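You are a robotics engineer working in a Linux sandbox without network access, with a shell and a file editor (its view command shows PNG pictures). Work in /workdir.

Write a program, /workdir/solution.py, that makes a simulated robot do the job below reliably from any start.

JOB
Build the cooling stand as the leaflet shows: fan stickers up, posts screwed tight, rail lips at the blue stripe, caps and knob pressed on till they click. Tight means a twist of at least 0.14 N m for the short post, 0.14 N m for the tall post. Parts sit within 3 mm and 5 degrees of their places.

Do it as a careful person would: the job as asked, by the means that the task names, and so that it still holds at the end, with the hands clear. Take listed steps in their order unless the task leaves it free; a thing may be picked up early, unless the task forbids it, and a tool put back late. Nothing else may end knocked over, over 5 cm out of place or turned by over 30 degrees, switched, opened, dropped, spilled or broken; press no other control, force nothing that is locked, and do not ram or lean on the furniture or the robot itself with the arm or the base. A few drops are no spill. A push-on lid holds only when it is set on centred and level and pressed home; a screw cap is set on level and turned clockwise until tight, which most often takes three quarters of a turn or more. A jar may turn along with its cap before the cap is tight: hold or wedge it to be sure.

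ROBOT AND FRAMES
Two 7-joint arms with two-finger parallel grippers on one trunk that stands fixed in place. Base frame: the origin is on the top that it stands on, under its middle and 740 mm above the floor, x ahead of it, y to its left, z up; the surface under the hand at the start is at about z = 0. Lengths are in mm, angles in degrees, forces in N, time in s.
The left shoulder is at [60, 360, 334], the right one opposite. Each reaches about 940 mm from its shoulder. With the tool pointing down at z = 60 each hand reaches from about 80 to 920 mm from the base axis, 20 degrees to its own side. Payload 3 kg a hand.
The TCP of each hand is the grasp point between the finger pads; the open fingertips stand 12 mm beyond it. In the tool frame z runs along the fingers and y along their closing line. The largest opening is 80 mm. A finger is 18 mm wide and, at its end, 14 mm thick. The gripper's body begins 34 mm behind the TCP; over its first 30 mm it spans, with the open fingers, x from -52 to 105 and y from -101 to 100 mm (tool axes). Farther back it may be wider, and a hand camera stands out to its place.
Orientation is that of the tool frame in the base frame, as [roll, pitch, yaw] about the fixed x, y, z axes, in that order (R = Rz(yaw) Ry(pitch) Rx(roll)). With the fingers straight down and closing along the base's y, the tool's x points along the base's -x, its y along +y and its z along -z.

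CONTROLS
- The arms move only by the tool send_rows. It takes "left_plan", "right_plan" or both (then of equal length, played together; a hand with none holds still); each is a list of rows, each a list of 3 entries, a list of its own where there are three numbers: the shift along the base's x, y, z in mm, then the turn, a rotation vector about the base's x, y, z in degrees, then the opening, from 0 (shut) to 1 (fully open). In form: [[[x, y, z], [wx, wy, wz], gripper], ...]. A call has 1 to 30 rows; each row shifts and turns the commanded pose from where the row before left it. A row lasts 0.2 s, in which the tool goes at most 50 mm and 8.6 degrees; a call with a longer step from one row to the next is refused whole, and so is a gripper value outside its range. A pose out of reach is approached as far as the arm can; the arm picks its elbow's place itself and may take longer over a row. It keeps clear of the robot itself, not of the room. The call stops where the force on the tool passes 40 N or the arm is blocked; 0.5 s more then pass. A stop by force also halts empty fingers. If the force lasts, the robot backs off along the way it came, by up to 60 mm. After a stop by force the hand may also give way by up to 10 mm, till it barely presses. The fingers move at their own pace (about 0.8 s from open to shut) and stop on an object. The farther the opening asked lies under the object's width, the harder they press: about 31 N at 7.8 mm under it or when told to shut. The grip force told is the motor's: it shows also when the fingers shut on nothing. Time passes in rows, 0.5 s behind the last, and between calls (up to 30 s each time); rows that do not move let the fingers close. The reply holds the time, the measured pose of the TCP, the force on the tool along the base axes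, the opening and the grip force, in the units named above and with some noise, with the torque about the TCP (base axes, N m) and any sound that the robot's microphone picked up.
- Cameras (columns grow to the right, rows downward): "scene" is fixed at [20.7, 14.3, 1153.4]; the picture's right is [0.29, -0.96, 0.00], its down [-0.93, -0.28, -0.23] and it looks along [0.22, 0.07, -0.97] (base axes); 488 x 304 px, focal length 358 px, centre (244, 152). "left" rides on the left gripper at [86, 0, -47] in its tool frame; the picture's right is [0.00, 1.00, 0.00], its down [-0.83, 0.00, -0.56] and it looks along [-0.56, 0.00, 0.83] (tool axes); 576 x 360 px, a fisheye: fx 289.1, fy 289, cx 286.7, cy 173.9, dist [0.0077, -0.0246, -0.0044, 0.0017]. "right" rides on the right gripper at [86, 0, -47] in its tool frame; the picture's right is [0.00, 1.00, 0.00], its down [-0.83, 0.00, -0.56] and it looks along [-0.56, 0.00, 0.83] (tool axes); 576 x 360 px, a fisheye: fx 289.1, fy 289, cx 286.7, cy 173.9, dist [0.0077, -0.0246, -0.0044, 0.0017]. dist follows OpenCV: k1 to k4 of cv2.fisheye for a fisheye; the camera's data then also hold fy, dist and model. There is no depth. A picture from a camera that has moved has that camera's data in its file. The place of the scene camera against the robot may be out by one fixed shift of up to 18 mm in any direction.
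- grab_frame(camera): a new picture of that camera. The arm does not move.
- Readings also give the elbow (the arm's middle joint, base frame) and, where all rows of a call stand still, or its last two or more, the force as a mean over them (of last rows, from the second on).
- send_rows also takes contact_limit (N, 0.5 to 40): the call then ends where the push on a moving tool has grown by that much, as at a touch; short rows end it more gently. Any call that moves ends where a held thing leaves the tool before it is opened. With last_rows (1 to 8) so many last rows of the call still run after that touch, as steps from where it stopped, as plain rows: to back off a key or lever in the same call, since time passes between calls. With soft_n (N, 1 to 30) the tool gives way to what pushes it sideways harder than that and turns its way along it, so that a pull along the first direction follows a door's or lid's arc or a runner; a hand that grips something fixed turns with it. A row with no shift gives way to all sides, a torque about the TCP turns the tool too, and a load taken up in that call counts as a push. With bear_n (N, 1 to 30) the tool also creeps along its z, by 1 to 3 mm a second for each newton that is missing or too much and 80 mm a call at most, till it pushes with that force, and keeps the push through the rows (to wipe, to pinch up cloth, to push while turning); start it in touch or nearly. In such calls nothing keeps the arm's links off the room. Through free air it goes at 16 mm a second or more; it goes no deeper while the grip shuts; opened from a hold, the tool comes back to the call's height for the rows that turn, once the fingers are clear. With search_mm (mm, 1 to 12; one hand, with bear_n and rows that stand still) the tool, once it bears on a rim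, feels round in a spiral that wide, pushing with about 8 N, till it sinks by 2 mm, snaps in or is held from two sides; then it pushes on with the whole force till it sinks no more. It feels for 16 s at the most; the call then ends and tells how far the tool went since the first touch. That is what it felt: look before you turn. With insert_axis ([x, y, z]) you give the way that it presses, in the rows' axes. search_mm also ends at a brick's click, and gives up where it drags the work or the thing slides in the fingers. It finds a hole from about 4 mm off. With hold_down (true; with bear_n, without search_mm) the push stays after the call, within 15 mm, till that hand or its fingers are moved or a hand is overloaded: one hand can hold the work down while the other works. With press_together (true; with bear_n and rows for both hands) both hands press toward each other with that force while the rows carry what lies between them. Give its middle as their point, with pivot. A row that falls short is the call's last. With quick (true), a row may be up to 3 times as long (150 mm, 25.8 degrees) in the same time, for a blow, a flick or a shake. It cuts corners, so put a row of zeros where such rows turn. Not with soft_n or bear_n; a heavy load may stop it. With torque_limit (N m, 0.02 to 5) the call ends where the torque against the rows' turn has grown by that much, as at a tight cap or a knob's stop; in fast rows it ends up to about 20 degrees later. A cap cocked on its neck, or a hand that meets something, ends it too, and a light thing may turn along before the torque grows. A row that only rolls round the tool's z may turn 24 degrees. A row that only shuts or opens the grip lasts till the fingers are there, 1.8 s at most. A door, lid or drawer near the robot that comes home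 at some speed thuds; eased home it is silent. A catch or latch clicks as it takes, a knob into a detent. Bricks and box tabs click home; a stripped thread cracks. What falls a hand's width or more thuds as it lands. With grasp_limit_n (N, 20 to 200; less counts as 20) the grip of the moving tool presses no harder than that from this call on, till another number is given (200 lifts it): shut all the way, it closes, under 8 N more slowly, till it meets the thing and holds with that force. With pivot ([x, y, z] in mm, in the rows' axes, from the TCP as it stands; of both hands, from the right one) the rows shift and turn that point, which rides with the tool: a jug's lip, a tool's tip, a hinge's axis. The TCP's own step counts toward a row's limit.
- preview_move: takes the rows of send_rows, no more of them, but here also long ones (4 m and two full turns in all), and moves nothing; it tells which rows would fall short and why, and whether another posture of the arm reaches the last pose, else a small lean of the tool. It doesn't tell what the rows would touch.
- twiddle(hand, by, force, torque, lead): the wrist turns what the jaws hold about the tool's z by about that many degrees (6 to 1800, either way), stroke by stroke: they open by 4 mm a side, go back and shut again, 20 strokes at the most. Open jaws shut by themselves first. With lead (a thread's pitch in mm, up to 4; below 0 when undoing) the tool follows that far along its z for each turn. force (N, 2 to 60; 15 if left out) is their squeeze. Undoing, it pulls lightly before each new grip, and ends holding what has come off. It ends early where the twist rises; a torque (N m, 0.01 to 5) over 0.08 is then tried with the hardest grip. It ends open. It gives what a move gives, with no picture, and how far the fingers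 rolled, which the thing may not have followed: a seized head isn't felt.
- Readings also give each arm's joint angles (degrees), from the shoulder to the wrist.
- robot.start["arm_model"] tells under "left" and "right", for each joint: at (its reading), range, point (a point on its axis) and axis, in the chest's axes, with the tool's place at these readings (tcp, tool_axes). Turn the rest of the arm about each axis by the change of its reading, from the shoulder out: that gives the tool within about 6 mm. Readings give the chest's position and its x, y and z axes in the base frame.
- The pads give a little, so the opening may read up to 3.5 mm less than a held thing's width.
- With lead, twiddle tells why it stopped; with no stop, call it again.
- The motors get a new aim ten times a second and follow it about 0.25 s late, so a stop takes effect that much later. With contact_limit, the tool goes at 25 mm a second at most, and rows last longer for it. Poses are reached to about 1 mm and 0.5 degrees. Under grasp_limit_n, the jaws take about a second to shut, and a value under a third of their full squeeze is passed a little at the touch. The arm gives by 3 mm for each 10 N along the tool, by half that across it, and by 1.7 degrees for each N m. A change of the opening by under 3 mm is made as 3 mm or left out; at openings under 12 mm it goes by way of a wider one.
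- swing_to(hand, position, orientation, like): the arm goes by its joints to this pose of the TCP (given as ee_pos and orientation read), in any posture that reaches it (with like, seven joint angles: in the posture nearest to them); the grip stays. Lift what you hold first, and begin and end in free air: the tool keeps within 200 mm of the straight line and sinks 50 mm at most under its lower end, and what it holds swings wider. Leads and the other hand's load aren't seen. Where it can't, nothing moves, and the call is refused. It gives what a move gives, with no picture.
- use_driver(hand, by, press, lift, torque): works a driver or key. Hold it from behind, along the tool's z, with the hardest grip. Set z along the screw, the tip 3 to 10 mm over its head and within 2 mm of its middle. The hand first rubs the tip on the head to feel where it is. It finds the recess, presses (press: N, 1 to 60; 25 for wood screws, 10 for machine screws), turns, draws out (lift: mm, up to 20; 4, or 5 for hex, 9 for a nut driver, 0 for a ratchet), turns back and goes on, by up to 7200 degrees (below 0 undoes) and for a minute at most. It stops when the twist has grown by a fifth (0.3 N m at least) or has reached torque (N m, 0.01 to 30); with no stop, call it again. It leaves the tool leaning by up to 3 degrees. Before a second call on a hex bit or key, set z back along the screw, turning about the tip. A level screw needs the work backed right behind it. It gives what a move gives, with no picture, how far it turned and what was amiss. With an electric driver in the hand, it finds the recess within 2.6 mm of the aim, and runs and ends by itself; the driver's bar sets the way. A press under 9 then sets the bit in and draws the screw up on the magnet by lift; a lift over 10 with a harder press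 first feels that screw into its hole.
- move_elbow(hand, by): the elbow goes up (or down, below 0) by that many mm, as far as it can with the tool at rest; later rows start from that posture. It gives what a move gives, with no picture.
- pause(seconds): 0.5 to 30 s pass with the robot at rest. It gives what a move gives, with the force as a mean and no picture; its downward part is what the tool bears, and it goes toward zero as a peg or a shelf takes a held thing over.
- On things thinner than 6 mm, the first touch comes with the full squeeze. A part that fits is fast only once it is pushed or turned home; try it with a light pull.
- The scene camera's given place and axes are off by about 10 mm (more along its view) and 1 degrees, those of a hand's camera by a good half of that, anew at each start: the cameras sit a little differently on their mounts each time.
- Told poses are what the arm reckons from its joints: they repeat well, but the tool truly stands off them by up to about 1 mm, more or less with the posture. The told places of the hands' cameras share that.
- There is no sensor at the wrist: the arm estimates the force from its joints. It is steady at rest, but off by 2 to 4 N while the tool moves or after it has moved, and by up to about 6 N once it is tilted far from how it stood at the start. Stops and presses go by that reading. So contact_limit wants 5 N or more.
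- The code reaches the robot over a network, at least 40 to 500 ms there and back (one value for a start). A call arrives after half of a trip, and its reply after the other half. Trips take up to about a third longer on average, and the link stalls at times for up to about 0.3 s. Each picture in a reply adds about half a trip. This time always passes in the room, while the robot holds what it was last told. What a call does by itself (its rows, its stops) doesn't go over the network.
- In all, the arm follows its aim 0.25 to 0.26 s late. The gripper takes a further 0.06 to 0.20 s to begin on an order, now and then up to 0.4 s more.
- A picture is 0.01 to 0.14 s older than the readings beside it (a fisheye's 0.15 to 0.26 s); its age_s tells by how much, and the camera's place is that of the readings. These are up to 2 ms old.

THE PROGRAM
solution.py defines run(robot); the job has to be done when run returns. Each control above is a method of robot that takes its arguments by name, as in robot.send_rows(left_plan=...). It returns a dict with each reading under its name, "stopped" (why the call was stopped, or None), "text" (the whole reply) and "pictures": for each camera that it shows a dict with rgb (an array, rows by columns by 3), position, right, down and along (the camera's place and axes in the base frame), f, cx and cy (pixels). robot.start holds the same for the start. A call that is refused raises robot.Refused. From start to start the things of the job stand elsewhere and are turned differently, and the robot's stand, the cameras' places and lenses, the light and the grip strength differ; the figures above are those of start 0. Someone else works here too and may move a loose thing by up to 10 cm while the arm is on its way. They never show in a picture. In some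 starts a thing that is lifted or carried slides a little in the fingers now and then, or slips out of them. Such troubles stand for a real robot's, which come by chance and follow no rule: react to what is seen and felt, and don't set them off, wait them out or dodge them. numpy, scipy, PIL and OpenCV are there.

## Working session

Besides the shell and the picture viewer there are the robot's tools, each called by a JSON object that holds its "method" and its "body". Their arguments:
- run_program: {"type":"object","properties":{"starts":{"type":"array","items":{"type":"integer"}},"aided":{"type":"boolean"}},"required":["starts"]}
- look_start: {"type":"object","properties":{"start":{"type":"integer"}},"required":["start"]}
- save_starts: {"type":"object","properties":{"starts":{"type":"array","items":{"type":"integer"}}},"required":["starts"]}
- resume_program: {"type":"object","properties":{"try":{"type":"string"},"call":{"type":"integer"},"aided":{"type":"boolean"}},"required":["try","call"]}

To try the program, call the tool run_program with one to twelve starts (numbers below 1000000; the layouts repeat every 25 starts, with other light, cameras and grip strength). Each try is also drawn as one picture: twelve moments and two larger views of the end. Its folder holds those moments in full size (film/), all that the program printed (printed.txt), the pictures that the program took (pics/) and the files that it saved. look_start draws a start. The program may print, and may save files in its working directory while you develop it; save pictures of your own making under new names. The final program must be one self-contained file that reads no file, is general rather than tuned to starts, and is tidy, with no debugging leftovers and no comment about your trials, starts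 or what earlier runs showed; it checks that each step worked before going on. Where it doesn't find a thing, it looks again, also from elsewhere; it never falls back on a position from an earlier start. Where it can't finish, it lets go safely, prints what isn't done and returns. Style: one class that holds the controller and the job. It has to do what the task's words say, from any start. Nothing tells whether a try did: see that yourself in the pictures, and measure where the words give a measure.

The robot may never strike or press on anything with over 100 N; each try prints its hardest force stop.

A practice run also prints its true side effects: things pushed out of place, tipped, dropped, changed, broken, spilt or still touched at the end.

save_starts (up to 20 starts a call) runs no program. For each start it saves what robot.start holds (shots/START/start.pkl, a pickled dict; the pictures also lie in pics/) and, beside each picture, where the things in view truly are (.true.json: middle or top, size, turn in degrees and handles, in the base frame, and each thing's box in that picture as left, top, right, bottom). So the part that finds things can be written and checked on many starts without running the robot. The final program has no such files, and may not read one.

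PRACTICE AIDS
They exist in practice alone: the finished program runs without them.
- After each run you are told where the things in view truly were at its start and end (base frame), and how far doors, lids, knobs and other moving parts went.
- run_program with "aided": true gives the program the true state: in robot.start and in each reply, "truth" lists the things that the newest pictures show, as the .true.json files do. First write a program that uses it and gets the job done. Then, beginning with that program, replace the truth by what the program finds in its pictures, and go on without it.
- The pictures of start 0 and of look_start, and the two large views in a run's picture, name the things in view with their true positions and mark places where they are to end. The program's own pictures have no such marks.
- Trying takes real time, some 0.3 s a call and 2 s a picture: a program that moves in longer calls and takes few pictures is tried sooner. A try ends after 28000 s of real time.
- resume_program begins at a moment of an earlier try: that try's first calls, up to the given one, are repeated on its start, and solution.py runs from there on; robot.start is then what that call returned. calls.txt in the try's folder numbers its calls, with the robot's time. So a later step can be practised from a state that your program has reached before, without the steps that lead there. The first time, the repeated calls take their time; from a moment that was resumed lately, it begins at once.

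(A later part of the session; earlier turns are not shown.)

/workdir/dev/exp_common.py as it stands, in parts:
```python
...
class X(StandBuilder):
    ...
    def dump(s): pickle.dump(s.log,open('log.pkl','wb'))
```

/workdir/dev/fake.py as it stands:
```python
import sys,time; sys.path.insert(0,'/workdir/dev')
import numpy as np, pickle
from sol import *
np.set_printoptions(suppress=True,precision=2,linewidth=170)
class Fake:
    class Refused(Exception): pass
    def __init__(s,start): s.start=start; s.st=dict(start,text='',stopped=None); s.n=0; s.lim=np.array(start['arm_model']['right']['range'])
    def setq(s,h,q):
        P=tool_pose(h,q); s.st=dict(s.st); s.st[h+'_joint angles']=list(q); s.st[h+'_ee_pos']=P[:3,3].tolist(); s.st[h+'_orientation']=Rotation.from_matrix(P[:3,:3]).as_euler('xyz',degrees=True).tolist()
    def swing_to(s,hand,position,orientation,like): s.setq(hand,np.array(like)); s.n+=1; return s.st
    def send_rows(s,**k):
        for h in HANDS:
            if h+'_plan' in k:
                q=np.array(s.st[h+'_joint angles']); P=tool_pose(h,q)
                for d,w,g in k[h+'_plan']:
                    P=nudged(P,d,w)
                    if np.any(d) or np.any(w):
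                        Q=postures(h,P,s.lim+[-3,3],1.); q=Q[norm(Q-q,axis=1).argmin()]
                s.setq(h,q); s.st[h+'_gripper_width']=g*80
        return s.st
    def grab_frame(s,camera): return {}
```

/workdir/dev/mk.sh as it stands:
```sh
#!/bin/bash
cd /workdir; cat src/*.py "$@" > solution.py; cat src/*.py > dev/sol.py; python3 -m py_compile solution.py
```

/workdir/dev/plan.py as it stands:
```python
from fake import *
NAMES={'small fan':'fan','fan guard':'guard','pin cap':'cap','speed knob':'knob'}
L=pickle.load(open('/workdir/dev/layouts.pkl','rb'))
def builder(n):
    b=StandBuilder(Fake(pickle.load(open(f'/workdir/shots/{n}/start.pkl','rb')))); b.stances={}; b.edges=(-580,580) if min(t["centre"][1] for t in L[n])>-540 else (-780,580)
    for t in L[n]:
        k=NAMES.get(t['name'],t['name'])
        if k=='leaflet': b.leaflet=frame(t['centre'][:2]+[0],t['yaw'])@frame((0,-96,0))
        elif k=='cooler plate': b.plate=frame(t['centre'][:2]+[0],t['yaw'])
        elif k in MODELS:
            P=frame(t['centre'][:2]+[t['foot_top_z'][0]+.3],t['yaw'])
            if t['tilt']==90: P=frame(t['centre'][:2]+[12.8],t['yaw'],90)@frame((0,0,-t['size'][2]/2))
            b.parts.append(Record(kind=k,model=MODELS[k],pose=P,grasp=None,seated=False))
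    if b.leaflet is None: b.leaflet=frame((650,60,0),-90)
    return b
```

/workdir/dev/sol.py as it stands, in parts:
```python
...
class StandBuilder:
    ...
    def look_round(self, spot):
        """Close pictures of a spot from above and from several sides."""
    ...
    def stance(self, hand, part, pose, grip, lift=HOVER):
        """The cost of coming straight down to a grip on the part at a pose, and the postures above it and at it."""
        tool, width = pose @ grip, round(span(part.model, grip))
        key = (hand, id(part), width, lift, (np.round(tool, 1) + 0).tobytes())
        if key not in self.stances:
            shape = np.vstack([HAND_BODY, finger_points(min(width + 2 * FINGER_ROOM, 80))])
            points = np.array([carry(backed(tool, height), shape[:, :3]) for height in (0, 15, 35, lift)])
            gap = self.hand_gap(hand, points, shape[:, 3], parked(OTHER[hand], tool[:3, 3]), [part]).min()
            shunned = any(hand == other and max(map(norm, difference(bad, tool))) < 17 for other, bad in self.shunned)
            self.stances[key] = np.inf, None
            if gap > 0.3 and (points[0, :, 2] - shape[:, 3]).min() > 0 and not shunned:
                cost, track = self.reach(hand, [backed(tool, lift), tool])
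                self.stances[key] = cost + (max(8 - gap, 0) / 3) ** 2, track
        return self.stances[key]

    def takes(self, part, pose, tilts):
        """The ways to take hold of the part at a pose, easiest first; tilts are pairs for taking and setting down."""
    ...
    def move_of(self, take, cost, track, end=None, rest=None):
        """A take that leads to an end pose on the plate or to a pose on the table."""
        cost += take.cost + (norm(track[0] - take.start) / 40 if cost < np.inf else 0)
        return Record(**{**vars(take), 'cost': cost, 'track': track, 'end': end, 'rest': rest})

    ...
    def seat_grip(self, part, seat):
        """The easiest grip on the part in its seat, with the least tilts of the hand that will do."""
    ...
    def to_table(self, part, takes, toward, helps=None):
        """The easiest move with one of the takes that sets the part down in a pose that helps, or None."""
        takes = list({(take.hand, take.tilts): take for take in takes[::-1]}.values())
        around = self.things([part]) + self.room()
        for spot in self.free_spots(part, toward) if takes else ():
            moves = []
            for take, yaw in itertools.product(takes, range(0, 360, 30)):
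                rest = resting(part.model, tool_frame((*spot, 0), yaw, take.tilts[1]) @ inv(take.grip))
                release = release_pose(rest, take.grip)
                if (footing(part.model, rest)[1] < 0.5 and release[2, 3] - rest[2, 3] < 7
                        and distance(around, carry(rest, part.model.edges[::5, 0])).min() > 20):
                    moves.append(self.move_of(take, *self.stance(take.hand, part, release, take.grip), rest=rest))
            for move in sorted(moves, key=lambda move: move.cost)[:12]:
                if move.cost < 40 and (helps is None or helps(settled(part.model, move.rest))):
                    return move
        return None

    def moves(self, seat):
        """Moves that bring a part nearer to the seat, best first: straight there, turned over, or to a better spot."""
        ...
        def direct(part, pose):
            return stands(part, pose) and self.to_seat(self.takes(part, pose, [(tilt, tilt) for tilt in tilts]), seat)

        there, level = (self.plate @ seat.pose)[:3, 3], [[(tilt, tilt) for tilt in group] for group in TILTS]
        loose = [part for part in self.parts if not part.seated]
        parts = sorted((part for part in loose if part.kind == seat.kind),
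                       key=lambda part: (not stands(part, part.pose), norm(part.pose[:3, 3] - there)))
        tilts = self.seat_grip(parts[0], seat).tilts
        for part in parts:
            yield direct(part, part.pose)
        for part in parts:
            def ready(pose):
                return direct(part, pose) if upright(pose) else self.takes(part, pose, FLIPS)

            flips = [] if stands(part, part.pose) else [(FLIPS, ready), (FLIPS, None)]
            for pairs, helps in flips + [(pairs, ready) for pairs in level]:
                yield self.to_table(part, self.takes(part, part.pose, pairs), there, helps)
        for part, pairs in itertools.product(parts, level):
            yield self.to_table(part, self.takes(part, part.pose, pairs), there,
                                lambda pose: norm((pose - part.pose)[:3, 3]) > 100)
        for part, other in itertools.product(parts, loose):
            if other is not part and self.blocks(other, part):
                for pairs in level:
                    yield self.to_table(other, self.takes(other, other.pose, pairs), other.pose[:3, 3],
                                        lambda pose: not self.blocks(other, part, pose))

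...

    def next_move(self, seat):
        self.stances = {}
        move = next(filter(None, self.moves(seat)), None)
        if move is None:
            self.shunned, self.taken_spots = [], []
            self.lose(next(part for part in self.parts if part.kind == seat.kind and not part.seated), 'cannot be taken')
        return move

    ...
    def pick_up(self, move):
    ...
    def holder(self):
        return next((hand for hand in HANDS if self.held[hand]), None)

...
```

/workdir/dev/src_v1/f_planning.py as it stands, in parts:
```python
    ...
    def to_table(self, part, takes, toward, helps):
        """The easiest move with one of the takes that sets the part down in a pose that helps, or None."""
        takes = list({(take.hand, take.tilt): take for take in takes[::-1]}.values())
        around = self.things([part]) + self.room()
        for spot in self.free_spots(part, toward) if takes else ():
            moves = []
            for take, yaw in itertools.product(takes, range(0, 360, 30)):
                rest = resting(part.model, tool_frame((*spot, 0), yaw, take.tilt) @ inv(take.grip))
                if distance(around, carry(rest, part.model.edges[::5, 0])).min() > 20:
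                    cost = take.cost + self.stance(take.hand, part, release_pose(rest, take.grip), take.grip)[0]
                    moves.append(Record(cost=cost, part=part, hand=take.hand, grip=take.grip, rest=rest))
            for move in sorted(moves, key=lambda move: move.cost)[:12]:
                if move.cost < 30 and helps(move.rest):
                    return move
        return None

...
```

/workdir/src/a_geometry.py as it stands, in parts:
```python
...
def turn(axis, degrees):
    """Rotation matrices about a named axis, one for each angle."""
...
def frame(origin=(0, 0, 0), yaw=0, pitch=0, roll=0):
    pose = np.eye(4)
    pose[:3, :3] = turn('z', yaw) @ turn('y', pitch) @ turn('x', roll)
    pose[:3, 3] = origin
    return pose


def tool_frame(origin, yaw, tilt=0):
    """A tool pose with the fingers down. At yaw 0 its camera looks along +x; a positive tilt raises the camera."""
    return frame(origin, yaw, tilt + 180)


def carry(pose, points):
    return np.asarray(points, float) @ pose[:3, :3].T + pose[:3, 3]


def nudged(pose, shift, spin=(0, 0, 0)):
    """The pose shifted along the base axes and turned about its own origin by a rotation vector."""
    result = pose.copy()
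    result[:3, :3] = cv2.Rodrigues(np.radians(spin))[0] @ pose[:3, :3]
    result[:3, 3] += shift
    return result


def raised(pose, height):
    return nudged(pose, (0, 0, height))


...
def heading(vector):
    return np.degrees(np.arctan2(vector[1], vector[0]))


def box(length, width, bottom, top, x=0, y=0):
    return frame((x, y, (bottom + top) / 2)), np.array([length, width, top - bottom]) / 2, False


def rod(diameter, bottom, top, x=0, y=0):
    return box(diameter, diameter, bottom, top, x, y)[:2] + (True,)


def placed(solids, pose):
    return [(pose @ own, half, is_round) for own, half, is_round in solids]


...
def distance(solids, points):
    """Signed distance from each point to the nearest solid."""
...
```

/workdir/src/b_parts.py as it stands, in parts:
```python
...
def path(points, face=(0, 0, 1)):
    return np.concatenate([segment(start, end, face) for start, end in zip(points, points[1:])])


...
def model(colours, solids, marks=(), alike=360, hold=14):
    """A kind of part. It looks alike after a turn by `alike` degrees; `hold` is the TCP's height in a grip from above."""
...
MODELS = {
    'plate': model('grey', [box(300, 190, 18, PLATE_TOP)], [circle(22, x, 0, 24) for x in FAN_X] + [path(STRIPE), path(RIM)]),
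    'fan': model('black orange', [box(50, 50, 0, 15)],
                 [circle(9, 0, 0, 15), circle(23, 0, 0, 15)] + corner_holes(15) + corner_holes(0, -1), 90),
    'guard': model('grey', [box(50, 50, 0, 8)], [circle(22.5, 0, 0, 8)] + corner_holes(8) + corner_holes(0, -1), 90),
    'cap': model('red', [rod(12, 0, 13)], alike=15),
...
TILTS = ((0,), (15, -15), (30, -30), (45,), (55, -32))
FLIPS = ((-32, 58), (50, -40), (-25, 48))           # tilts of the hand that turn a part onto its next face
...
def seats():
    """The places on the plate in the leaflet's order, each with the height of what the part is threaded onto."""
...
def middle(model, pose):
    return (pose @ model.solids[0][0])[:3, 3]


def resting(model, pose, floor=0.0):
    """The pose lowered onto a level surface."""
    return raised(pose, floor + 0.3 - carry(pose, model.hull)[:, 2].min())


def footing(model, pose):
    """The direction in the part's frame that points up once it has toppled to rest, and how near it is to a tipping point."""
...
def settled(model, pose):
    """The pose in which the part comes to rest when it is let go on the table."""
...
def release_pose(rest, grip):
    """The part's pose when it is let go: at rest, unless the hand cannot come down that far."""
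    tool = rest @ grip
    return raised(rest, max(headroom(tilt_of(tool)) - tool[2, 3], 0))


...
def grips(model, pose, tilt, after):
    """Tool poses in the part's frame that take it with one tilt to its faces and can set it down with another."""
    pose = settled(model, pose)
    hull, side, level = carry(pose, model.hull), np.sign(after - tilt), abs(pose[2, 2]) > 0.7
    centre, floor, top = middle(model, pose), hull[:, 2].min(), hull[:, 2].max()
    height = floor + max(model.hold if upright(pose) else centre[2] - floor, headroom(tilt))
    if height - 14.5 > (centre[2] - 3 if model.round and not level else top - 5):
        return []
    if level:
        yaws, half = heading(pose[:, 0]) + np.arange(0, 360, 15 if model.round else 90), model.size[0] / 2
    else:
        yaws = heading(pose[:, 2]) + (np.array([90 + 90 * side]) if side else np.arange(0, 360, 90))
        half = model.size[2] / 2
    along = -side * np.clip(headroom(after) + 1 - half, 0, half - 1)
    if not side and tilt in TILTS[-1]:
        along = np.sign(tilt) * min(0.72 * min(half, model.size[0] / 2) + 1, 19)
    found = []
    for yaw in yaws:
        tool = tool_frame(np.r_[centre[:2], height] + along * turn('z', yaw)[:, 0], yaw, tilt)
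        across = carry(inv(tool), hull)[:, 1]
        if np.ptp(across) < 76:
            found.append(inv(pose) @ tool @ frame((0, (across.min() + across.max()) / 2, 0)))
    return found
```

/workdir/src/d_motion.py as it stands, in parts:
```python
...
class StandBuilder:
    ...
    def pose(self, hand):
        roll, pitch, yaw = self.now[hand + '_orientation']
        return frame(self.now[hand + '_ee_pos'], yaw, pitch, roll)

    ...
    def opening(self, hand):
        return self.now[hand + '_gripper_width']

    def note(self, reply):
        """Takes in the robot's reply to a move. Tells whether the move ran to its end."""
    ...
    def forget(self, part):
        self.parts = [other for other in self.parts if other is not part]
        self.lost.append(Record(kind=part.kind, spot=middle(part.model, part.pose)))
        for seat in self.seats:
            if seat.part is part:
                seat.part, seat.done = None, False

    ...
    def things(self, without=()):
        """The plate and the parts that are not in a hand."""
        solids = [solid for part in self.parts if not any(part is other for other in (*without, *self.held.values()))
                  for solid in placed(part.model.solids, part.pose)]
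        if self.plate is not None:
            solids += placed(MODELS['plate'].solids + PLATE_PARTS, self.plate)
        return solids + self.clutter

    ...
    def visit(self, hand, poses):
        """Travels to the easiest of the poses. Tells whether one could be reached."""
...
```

```bash
cd /workdir && cat > dev/ed.py <<'E'
import glob
def F(f): return glob.glob(f'/workdir/src/{f}_*.py')[0] if len(f)==1 else f
def sub(f,a,b,n=1):
    f=F(f); s=open(f).read(); assert s.count(a)>=1,(f,a); open(f,'w').write(s.replace(a,b,n))
def cut(f,a,b,new):
    f=F(f); s=open(f).read(); i=s.index(a); j=s.index(b,i) if b else len(s); open(f,'w').write(s[:i]+new+s[j:])
E
python3 - <<'E'
import sys; sys.path.insert(0,'/workdir/dev')
from ed import *
sub('b','''        if np.ptp(across) < 76:
            found.append(inv(pose) @ tool @ frame((0, (across.min() + across.max()) / 2, 0)))
    return found
''','''        if np.ptp(across) < 76:
            found.append(inv(pose) @ tool @ frame((0, (across.min() + across.max()) / 2, 0)))
    return [grip for grip in found if not side or lands_well(model, grip, after)]


def lands_well(model, grip, tilt):
    """Whether a part that is let go from a tilted hand has only a little way to fall, and no doubt which way."""
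    rest = resting(model, tool_frame((0, 0, 0), 0, tilt) @ inv(grip))
    return footing(model, rest)[1] < 0.5 and release_pose(rest, grip)[2, 3] - rest[2, 3] < 7
''')
cut('f','''                release = release_pose(rest, take.grip)''','''            for move in sorted(moves''','''                if distance(around, carry(rest, part.model.edges[::5, 0])).min() > 20:
                    stance = self.stance(take.hand, part, release_pose(rest, take.grip), take.grip)
                    moves.append(self.move_of(take, *stance, rest=rest))
''')
cut('f','''        for part, other in itertools.product(parts, loose):''','''    def next_move''','''        for part in parts:
            for other in sorted(loose, key=lambda other: distance(placed(other.model.solids, other.pose),
                                                                  middle(part.model, part.pose)[None])[0])[1:5]:
                for pairs in level if self.frees(part, other, raised(other.pose, 2000)) else ():
                    yield self.to_table(other, self.takes(other, other.pose, pairs), other.pose[:3, 3],
                                        lambda pose: self.frees(part, other, pose))

    def frees(self, part, other, pose):
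        """Whether the part could be taken if another one lay at a pose."""
        was, other.pose, self.stances = other.pose, pose, {}
        free = any(self.takes(part, part.pose, [(tilt, tilt) for tilt in tilts]) for tilts in TILTS)
        other.pose, self.stances = was, {}
        return free

''')
E
bash dev/mk.sh; export OMP_NUM_THREADS=1 OPENBLAS_NUM_THREADS=1; (timeout 570 python3 dev/t16.py 0 1 2 3 4 5 6 7 8 9 10 12 > /tmp/a.txt 2>&1 &  timeout 570 python3 dev/t16.py 24 14 15 16 17 18 19 20 21 22 23 > /tmp/b.txt 2>&1; wait); cat /tmp/a.txt /tmp/b.txt
cat > dev/t29.py <<'E'
from fake import *
for k,m in MODELS.items():
    if k=='plate': continue
    o=[]
    for name,P in (('up',frame()),('side',frame(roll=90)),('down',frame(roll=180))):
        for f in FLIPS:
            g=grips(m,P,*f)
            if g:
                r=resting(m,tool_frame((0,0,0),0,f[1])@inv(g[0])); o.append(f'{name}{f}:{len(g)} drop{release_pose(r,g[0])[2,3]-r[2,3]:.1f} z{settled(m,r)[2,2]:.0f}')
    print(k,o)
E
python3 dev/t29.py
```

```text
0 20s f:r9 f:l19 f:l20 g:r4 g:l13 g:l16 c:l13 - - - - - k:r7 s:l1>l0>l0>l0>l0>l0> s:l5/-32>r9/-15 t:r5/-32>r1 t:r7/50>r9 l:l14^164 p:r2
1 19s f:r10 f:l33 f:r7/-30>r8 g:r3 g:r6 g:l12 c:l7 c:l7 c:l12 c:l8 c:r15 c:l4/-32>l10 k:r7 s:l2 s:l0>l9/-32>r6 t:l5/-32>l1 t:r10/50>l6 l:l6 p:l2/15>l3
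2 17s f:l26 f:l24 f:l23 g:l17^180 g:l17 g:l11 c:r9 c:r8 c:r8 - - - - s:r1>l9/-32>r10/-15 s:l7/-32>r2 t:l4/-32>r6 t:r6/50>l3^153 l:l14^186 p:r2
3 17s f:r8 f:r8 f:l16 g:r3 g:r4 g:l9 c:l12 c:l10/-30>l9 - - - - k:l4 s:r12/-32>r10^161 s:l1>r12/-32>l2 t:r8>r10/-32>l4^155 t:r15>l4/-32>l1 l:l4^158 p:r2
4 20s f:r15 f:l31 f:l17^169 g:r4 g:l15^180 g:l9 c:r14 c:r7 c:r10 c:l15 c:l15^173 c:r5/-15>l8 - s:l7/-32>r11/-15 s:l5/-32>l4 t:l3/-32>r4 - l:l12^225 p:r2
5 13s f:r7 f:r10/-15>l8 - g:r3 g:r7 g:l12 c:l8 - - - - - k:r8 s:l11/-32>r2 s:l1>l5/-32>r3 t:l3 t:r5/-32>l3 l:l10 p:r3
6 14s f:l17 f:r1/-15>r7 f:r3/55>l7 g:r3 g:r5 g:l9 c:r14 c:r9 c:l10 c:l10 - - - s:l5>r4/-32>r1 s:l4/-32>l2 t:l3/-32>l5^156 - l:l7^159 p:r2
7 19s f:l20 f:l28 f:l5/55>l8 g:r4 g:l11 g:l8 c:r7 - - - - - k:l4 s:r6/-32>r6 s:l1>l0>l0>l0>l0>l0> t:l6/-32>r5 t:l4>l5/50>l1 l:l12^252 p:r2
8 10s f:r7 f:r13 f:r1/-30>r10 g:r4 g:r7 g:l10 c:l7 c:l7 c:l8 c:l7 c:l8 c:r9/55>l8 - s:l2/-15>r12/-32>l2 - - - l:r4 p:r7
9 11s f:r7 f:r8 f:l16 g:r4 g:r9 g:l9 c:l8 c:r9 c:l8 c:l9 - - - s:l4 s:r8/-32>l1 t:l3/-32>r10^159 - l:l7 p:r2
10 14s f:r7 f:l16 f:r4/-30>l7 g:r4 g:r4 g:l9 c:r10 c:l12 c:l10 - - - - s:l13 s:l2 t:l7>l10/-32>r9^162 t:r9/-32>r1 l:l5 p:r4
12 21s f:l17 f:r3/-15>r7 f:l12/-15>r8 g:r4 g:l16^170 g:l18 c:r7 c:r10 c:r14 c:r14 c:r14 - - s:l1>l1>l1>l1>l1>l1> s:l4/-32>r12/-30 - - l:l15^151 p:r2
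24 15s f:r8 f:l22 f:[guard]r2>r3/-32>r7 g:r5 g:l15 g:l8 c:r9 c:r9 c:r13 - - - - s:r7/-32>r6 s:l4/-32>l2 t:l9/50>r4 t:l3/-32>l1 l:l12^254 p:r2
14 19s f:l20 f:l18 f:l12/45>l19 g:r12 g:l15^179 g:l13 c:l8 c:r9 c:l12 c:l15 c:l16 c:r16 k:r5 s:l6/-32>l1 s:l8/-32>r4 t:l3/-32>l4 t:l6/-32>r9 l:l5 p:r3
15 12s f:r17 f:l7 f:r4/-30>r9 g:l5 g:l7 g:r6 c:l7 c:l7 c:l8 c:r16 c:r18 c:l2/-15>l7 - s:l1>r9/-32>l3 - - - l:l4 p:r4
16 16s f:r8 f:r15 f:r4/-15>l7 g:r3 g:r7 g:l9 c:l11 c:l8 c:l8 c:r14 c:r17 c:l5/-15>l6 - s:r3 s:l6/-32>l4^166 t:r8>l4/-32>r3 - l:l8/-15>l7^205 p:r5
17 10s f:r9 f:r8 f:r7/-30>r7 g:l6 g:r4 g:r5 c:l8 c:l10 c:l9 c:r15 - - - s:l3 s:l7/-32>l1 t:r7>r6/-32>r16^213 - l:l5 p:r3
18 10s f:r7 f:r8 f:l17 g:r3 g:r4 g:l9 c:r9 c:l13 c:l9 c:r12 c:r11 - - s:l6/-32>r1 s:r8/-32>l1 - - l:l3^158 p:r3
19 10s f:r8 f:l19 f:l24 g:r4 g:r5 g:l9 c:l15^152 c:r8 c:l12 c:l15 - - - s:r6/15 s:l4/-32>l1 t:l3/-32>r12^170 - l:l4^158 p:r3
20 10s f:r9 f:r9 f:r4/55>r7 g:r6 g:r5 g:r8 c:l7 c:l7 c:l7 c:l8 c:r13/-15>l6 c:!!the cap cannot be taken [ 172. -363.] - s:l2 - - - l:l5 p:r6^176
21 11s f:r9 f:r9 f:r8/45>r7 g:l5 g:r5 g:r5 c:l7 c:l8 c:l8 c:l9 c:r19 c:!!the cap cannot be taken [  87. -493.] - s:l2>l8/-32>l1 - - - l:l5 p:r2
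22 21s f:r8 f:l16 f:r2/-15>l7 g:r3 g:l11 g:l9 c:r12 c:l11 c:l12 c:l8 c:l9 c:l4/-30>l7 - s:l10/-32>r1 s:l1>l2>l6/-32>l2 t:r6/-32>l4 t:l3/-32>l1 l:l9^159 p:r3
23 19s f:r7 f:r2/-30>r8 f:l12/-15>r7 g:r5 g:l14 g:l16 c:r7 c:l10 c:r9 c:l20 c:l19 c:l7/45>r12 - s:r2 s:l4/-32>r7/-15 t:l1>l4/50>l1 t:l6/50>r10^161 l:l14^174 p:r2
fan ['up(-32, 58):4 drop0.0 z0', 'up(50, -40):4 drop0.0 z0', 'side(-25, 48):1 drop0.0 z1', 'down(-32, 58):4 drop0.0 z-0', 'down(50, -40):4 drop0.0 z-0']
guard ['up(-32, 58):4 drop0.0 z0', 'side(-25, 48):1 drop3.3 z1', 'down(-32, 58):4 drop0.0 z-0']
cap ['up(-25, 48):24 drop1.9 z0', 'side(-25, 48):1 drop1.0 z1', 'down(-25, 48):24 drop1.9 z0']
knob ['up(-32, 58):24 drop3.3 z0', 'up(-25, 48):24 drop0.0 z0', 'side(-25, 48):1 drop0.0 z1', 'down(-32, 58):24 drop3.3 z0', 'down(-25, 48):24 drop0.0 z0']
short post ['up(-32, 58):24 drop0.0 z0', 'up(50, -40):24 drop3.0 z0', 'up(-25, 48):24 drop0.0 z0', 'side(-32, 58):1 drop0.0 z1', 'side(50, -40):1 drop0.0 z1', 'down(-32, 58):24 drop0.0 z0', 'down(50, -40):24 drop3.0 z0', 'down(-25, 48):24 drop0.0 z0']
tall post ['up(-32, 58):24 drop0.0 z0', 'up(50, -40):24 drop3.0 z0', 'up(-25, 48):24 drop0.0 z0', 'side(-32, 58):1 drop0.0 z1', 'side(50, -40):1 drop0.0 z1', 'down(-32, 58):24 drop0.0 z0', 'down(50, -40):24 drop3.0 z0', 'down(-25, 48):24 drop0.0 z0']
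lipped rail ['up(-32, 58):2 drop0.0 z0', 'up(50, -40):2 drop0.0 z0', 'up(-25, 48):2 drop0.0 z1', 'down(-32, 58):2 drop0.0 z-0', 'down(50, -40):2 drop0.0 z-0', 'down(-25, 48):2 drop0.0 z-1']
plain rail ['up(-32, 58):2 drop0.0 z0', 'up(50, -40):2 drop0.0 z0', 'up(-25, 48):2 drop0.0 z1', 'down(-32, 58):2 drop0.0 z-0', 'down(50, -40):2 drop0.0 z-0', 'down(-25, 48):2 drop0.0 z-1']
```

```bash
cd /workdir && cat > dev/t30.py <<'E'
from plan import *
b=builder(int(sys.argv[1]))
seat=[s for s in b.seats if s.kind=='short post'][0]
for s in b.seats[:13]:
    c=[p for p in b.parts if p.kind==s.kind and not p.seated]
    if c: c[0].pose=b.plate@s.pose; c[0].seated=True
print('tilts',b.seat_grip([p for p in b.parts if p.kind=='short post'][0],seat))
for k in range(3):
    m=b.next_move(seat); p=m.part; print(middle(p.model,p.pose),p.pose[:3,2],'->',m.hand,m.tilts,m.cost,None if m.rest is None else (middle(p.model,m.rest),m.rest[:3,2]))
    print([(t.hand,t.tilts,round(t.cost)) for t in b.takes(p,p.pose,FLIPS)])
    p.pose=settled(p.model,m.rest)
E
python3 dev/t30.py 0
```

```text
tilts namespace(cost=np.float64(0.12936092497870844), hand='right', grip=array([[ 0.87, -0.5 , -0.  ,  0.  ],
       [-0.5 , -0.87, -0.  ,  0.  ],
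       [-0.  ,  0.  , -1.  , 37.  ],
       [ 0.  ,  0.  ,  0.  ,  1.  ]]), tilts=(0,))
[404.23 -69.46  12.8 ] [-0.94 -0.34  0.  ] -> left (0, 0) 0.6911123155656351 (array([410. ,   0. ,  12.8]), array([-0.87, -0.5 ,  0.  ]))
[('left', (50, -40), 1), ('right', (50, -40), 2)]
[410.    0.   12.8] [-0.87 -0.5   0.  ] -> left (0, 0) 0.3968846328308519 (array([410. ,   0. ,  12.8]), array([-0.87, -0.5 ,  0.  ]))
[('left', (50, -40), 7), ('right', (50, -40), 10)]
[410.    0.   12.8] [-0.87 -0.5   0.  ] -> left (0, 0) 0.39688463283085273 (array([410. ,   0. ,  12.8]), array([-0.87, -0.5 ,  0.  ]))
[('left', (50, -40), 7), ('right', (50, -40), 10)]
```

```bash
cd /workdir && python3 - <<'E'
import sys; sys.path.insert(0,'/workdir/dev')
from ed import *
sub('f',"(points[0, :, 2] - shape[:, 3]).min() > 0","(points[0, :, 2] > np.minimum(shape[:, 3], 14)).all()")
sub('f',"else self.takes(part, pose, FLIPS)\n","else self.to_table(part, self.takes(part, pose, FLIPS), there)\n")
sub('b',"    return footing(model, rest)[1] < 0.5 and release_pose(rest, grip)[2, 3] - rest[2, 3] < 7","    fall = release_pose(rest, grip)[2, 3] - rest[2, 3]\n    return footing(model, rest)[1] < 0.5 and fall < 7 and middle(model, rest)[2] < 40")
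E
cat > dev/dbg.py <<'E'


import pickle, time, traceback, sys
np.set_printoptions(suppress=True,precision=1,linewidth=190)
LOG=open('debug.log','w')
def log(*a): print(*a,file=LOG,flush=True)
class Logger:
    def __init__(s,robot): s.robot=robot; s.start=robot.start; s.Refused=robot.Refused; s.n=0; s.last=None
    def __getattr__(s,name):
        def call(**k):
            s.n+=1; d={a:(b if not a.endswith('plan') else (len(b),np.sum([x[0] for x in b],0).round(1).tolist(),np.sum([x[1] for x in b],0).round(1).tolist(),round(b[-1][2],2))) for a,b in k.items()}
            d={a:np.round(b).astype(int).tolist() if isinstance(b,list) else b for a,b in d.items()}
            head=f"  #{s.n} {name} {' '.join(f'{a[:6]}={b}' for a,b in d.items())}"
            try: r=getattr(s.robot,name)(**k)
            except s.Refused as e: log(head,'REFUSED',e); raise
            h=k.get('hand') or ('left' if 'left_plan' in k else 'right')
            if name=='grab_frame': s.last=r
            if h+'_ee_pos' in r:
                extra=[l for l in r['text'].split('\n') if not l.startswith(('left_','right_','chest','t:','left joints','right joints','head'))]
                log(head,f"-> t{r['t']} {r[h+'_ee_pos']} {r[h+'_orientation']} F{r[h+'_contact_force']} T{r[h+'_torque'][2]} w{r[h+'_gripper_width']} g{r[h+'_grip_force']} q{np.round(r[h+'_joint angles']).astype(int).tolist()} {' | '.join(extra)}")
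            else: log(head, r['text'][:300] if 'fall short' in r.get('text','') else '')
            return r
        return call
_fit=fit_pose
KIND={id(m):k for k,m in MODELS.items()}
FITS=[]; VIEWS=[]; SEEKS=[]
def fit_pose(views,model,pose,spread,pivot=None,blockers=()):
    f=_fit(views,model,pose,spread,pivot,blockers); who=sys._getframe(1).f_code.co_name
    if who in ('pick_up','find_in_hand','find_seat','check_seat'):
        log(f' fit {who} {KIND[id(model)]} v{views[0].n} x{f.x} d{f.doubt[:3]} share {f.share:.2f} n{f.count} fill {f.filled:.2f}')
        FITS.append((who,[v.n for v in views],KIND[id(model)],pose,spread,pivot,list(blockers),f.pose))
    return f
def brief(p): return (p.kind,middle(p.model,p.pose).round().astype(int).tolist(),p.pose[2,:3].round(2).tolist() if p.pose[2,2]<.999 else 'up')+(('SEATED',) if p.seated else ())
class Dbg(StandBuilder):
    def look(s,hand):
        v=super().look(hand); v.n=len(VIEWS); v.hand=hand; v.truth=s.robot.last.get('truth'); log(f' view {v.n}')
        d={k:x for k,x in vars(v).items() if k not in ('colours','gradients')}; d['rgb']=cv2.imencode('.png',d['rgb'].astype(np.uint8))[1]; VIEWS.append(d)
        return v
    def state(s): return dict(plate=s.plate,leaflet=s.leaflet,edges=s.edges,clutter=list(s.clutter),parts=[(p.kind,p.pose,p.seated) for p in s.parts],seats=[next((i for i,p in enumerate(s.parts) if p is t.part),None) for t in s.seats])
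    def survey(s):
        old=list(s.parts); rec=dict(s.state(),kind=None,first=len(VIEWS),call=s.robot.n); super().survey(); SEEKS.append(dict(rec,last=len(VIEWS),found=s.state()))
        log(f'SURVEY #{s.robot.n} plate',s.plate[:2,3],round(heading(s.plate[:,0]),1),[brief(p) for p in s.parts if not any(p is o for o in old)] if old else f'{len(s.parts)} parts, leaflet {s.leaflet is not None}')
    def seek(s,lost):
        old=list(s.parts); rec=dict(s.state(),kind=lost.kind,spot=lost.spot,first=len(VIEWS),call=s.robot.n); t0=time.process_time(); super().seek(lost); SEEKS.append(dict(rec,last=len(VIEWS),found=s.state()))
        log(f'SEEK {len(SEEKS)-1} #{s.robot.n} v{rec["first"]}-{len(VIEWS)-1} {time.process_time()-t0:.0f}s',lost.kind,lost.spot.round(),[brief(p) for p in s.parts if not any(p is o for o in old)])
    def show(s,tag,m,seat):
        if m: log(f'{tag} #{s.robot.n} {m.part.kind} at',middle(m.part.model,m.part.pose).round(),m.hand[0],f'cost {m.cost:.0f} tilts {m.tilts}','seat' if m.rest is None else 'table',seat.pose[:3,3] if m.rest is None else m.rest[:3,3].round())
        return m
    def next_move(s,seat): return s.show('MOVE',super().next_move(seat),seat)
    def onward(s,h,seat): return s.show('ONWARD',super().onward(h,seat),seat)
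    def stroke(s,h,axis,angle):
        t=super().stroke(h,axis,angle); log(f' stroke {angle} twist {t:.2f}'); return t
    def attempt(s,action,*a):
        try: action(*a); return True
        except (Trouble,s.robot.Refused) as e: log(f'TROUBLE #{s.robot.n} v{len(VIEWS)-1}',e)
        except Exception as e: log(f'TROUBLE BUG #{s.robot.n}',traceback.format_exc())
        return False
    def finish(s,t0):
        log('END',s.now['t'],f'{time.time()-t0:.0f}s real {time.process_time():.0f}s cpu',s.robot.n,'calls','left:',[t.kind for t in s.seats if not t.done])
        pickle.dump(dict(views=VIEWS,fits=FITS,seeks=SEEKS,tint=s.tint,mount=s.mount,start={k:v for k,v in s.robot.start.items() if k!='pictures'}),open('dump.pkl','wb'))
BUILDER=Dbg
def run(robot):
    s=BUILDER(Logger(robot)); t0=time.time()
    try: s.build()
    finally: s.finish(t0)
E
cat > dev/exp_drop.py <<'E'

class Dropper(Dbg):
    def build(s):
        rng=np.random.default_rng(int(abs(s.now['left_ee_pos'][0]*10+s.now['right_ee_pos'][1]*1000)))
        s.survey(); mode=rng.integers(3); log('MODE',mode)
        if mode==0: order=[(0,0),(1,1),(2,1),(3,0),(3,1),(3,1),(17,1),(18,1),(12,1)]
        elif mode==1: order=[(0,0),(1,0),(2,0),(3,1),(4,1),(5,1),(13,1),(15,1),(18,1),(12,1)]
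        else: order=[(i,0) for i in range(6)]+[(6,0)]+[(i,1) for i in (7,8,9,10,12,14,16,17)]
        for i,drop in order:
            seat=s.seats[i]
            for k in range(4):
                if drop:
                    if s.attempt(s.drop,seat,rng): break
                    s.attempt(s.back_off)
                    if s.holder(): s.attempt(s.put_down,s.holder())
                    if s.lost: s.seek(s.lost.pop()); break
                elif not seat.done and not s.attempt(s.advance,seat): s.attempt(s.back_off)
    def drop(s,seat,rng):
        s.stances={}
        takes=[t for p in s.parts if p.kind==seat.kind and not p.seated for t in s.takes(p,p.pose,[(0,0)])]
        if not takes: return
        t=min(takes,key=lambda t:t.cost); h,part=t.hand,t.part; t.track=(); t.rest=None; s.pick_up(t)
        for k in range(60):
            how=rng.choice(['plate','edge','seat','table'],p=[.25,.2,.2,.35]); tilt=0; z=rng.uniform(95,125)+(30 if 'post' in part.kind else 0); speed=rng.uniform(0,25)
            if how=='plate': xy=carry(s.plate,(rng.uniform(-150,150),rng.uniform(-95,95),0))[:2]
            if how=='edge': xy=carry(s.plate,(rng.uniform(-150,150),rng.choice([-1,1])*rng.uniform(88,112),0))[:2]
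            if how=='seat': xy=(s.plate@seat.pose)[:2,3]+rng.normal(0,8,2); speed=rng.uniform(0,5)
            if how=='table': xy=np.array([rng.uniform(200,430),rng.uniform(-450,450)]); tilt=rng.choice([-60,-45,60,75,90,100]); z=rng.uniform(110,140)
            if how=='table' and distance(s.things(),np.array([[*xy,5]]))[0]<50: continue
            yaw=rng.uniform(0,360); P=tool_frame((*xy,z),yaw,tilt)
            if 'rail' in part.kind and how=='table': P=nudged(tool_frame((*xy,z+20),yaw,0),(0,0,0),turn('z',yaw)[:,0]*rng.choice([-1,1])*rng.uniform(35,60))
            if s.visit(h,[P]): break
        a=rng.uniform(0,6.28); v=[speed*np.cos(a),speed*np.sin(a),0]; w=s.opening(h)
        s.held[h]=None; part.pose=s.pose(h)@part.grasp
        s.note(s.robot.send_rows(**{h+'_plan':[[(-2*np.array(v)).tolist(),[0,0,0],0]]+[[[0,0,0],[0,0,0],0]] if speed<24 else [[[0,0,0],[0,0,0],0]]}))
        s.jaws[h]=min((w+12)/80,1); s.note(s.robot.send_rows(**{h+'_plan':[[v,[0,0,0],0]]+[[v,[0,0,0],s.jaws[h]]]*3}))
        s.robot.pause(seconds=2); s.forget(part); lost=s.lost.pop()
        rec=dict(s.state(),kind=lost.kind,spot=lost.spot,first=len(VIEWS),call=s.robot.n,how=(str(how),float(tilt),float(speed))); views=s.look_round(lost.spot); SEEKS.append(dict(rec,last=len(VIEWS)))
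        name={'fan':'small fan','guard':'fan guard','cap':'pin cap','knob':'speed knob'}.get(part.kind,part.kind)
        known=[middle(p.model,p.pose) for p in s.parts if p.kind==part.kind]+[c for k,c in s.dropped if k==part.kind]
        T=[t for v in views for t in v.truth or [] if t['name']==name and all(norm(np.array(t['centre'])-c)>9 for c in known)]
        T=min(T,key=lambda t:norm(t['centre']-lost.spot)) if T else None; SEEKS[-1]['truth']=T
        log('DROP',len(SEEKS)-1,part.kind,how,f'tilt {tilt} v{speed*5:.0f}',lost.spot.round(),len(views),'views ->',T and (T['centre'],T['tilt'],T['foot_top_z']))
        if T:
            s.dropped.append((part.kind,np.array(T['centre'])))
            s.clutter=s.clutter+(placed([box(T['size'][0],T['size'][1],*T['foot_top_z'])],frame((*T['centre'][:2],0),T['yaw'])) if 'rail' in part.kind else [rod(max(T['size'])*1.2,*T['foot_top_z'],*T['centre'][:2])])
    dropped=[]
    def missing(s,kind): return super().missing(kind)-sum(k==kind for k,c in s.dropped)
BUILDER=Dropper
E
bash dev/mk.sh dev/dbg.py dev/exp_drop.py; export OMP_NUM_THREADS=1 OPENBLAS_NUM_THREADS=1; (timeout 570 python3 dev/t16.py 0 12 > /tmp/a.txt 2>&1 &  timeout 570 python3 dev/t16.py 7 22 > /tmp/b.txt 2>&1; wait); cat /tmp/a.txt /tmp/b.txt
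(nohup sh -c 'for i in $(seq 1 12); do sleep 120; top -b -n1 | head -14; done' > /tmp/top.log 2>&1 &)
```

```text
0 15s f:r9 f:l19 f:l20 g:r4 g:l13 g:l16 c:l13 - - - - - k:r7 s:l5/50>r2 s:r4/50>r9/-15 t:r5/-32>r1 t:r7/50>r9 l:l14^164 p:r2
12 14s f:l17 f:r3/-15>r7 f:l12/-15>r8 g:r4 g:l16^170 g:l18 c:r7 c:r10 c:r14 c:r14 c:r14 - - s:r4/50>r4 s:r4/50>r12/-30 - - l:l15^151 p:r2
7 16s f:l20 f:l28 f:l5/55>l8 g:r4 g:l11 g:l8 c:r7 - - - - - k:l4 s:r6/-32>r6 s:l1>l5/50>l2 t:l6/-32>r5 t:l4>l5/50>l1 l:l12^252 p:r2
22 20s f:r8 f:l16 f:r2/-15>l7 g:r3 g:l11 g:l9 c:r12 c:l11 c:l12 c:l8 c:l9 c:l4/-30>l7 - s:l10/-32>r1 s:r5/50>l2 t:r6/-32>l4 t:l3/-32>l1 l:l9^159 p:r3
```

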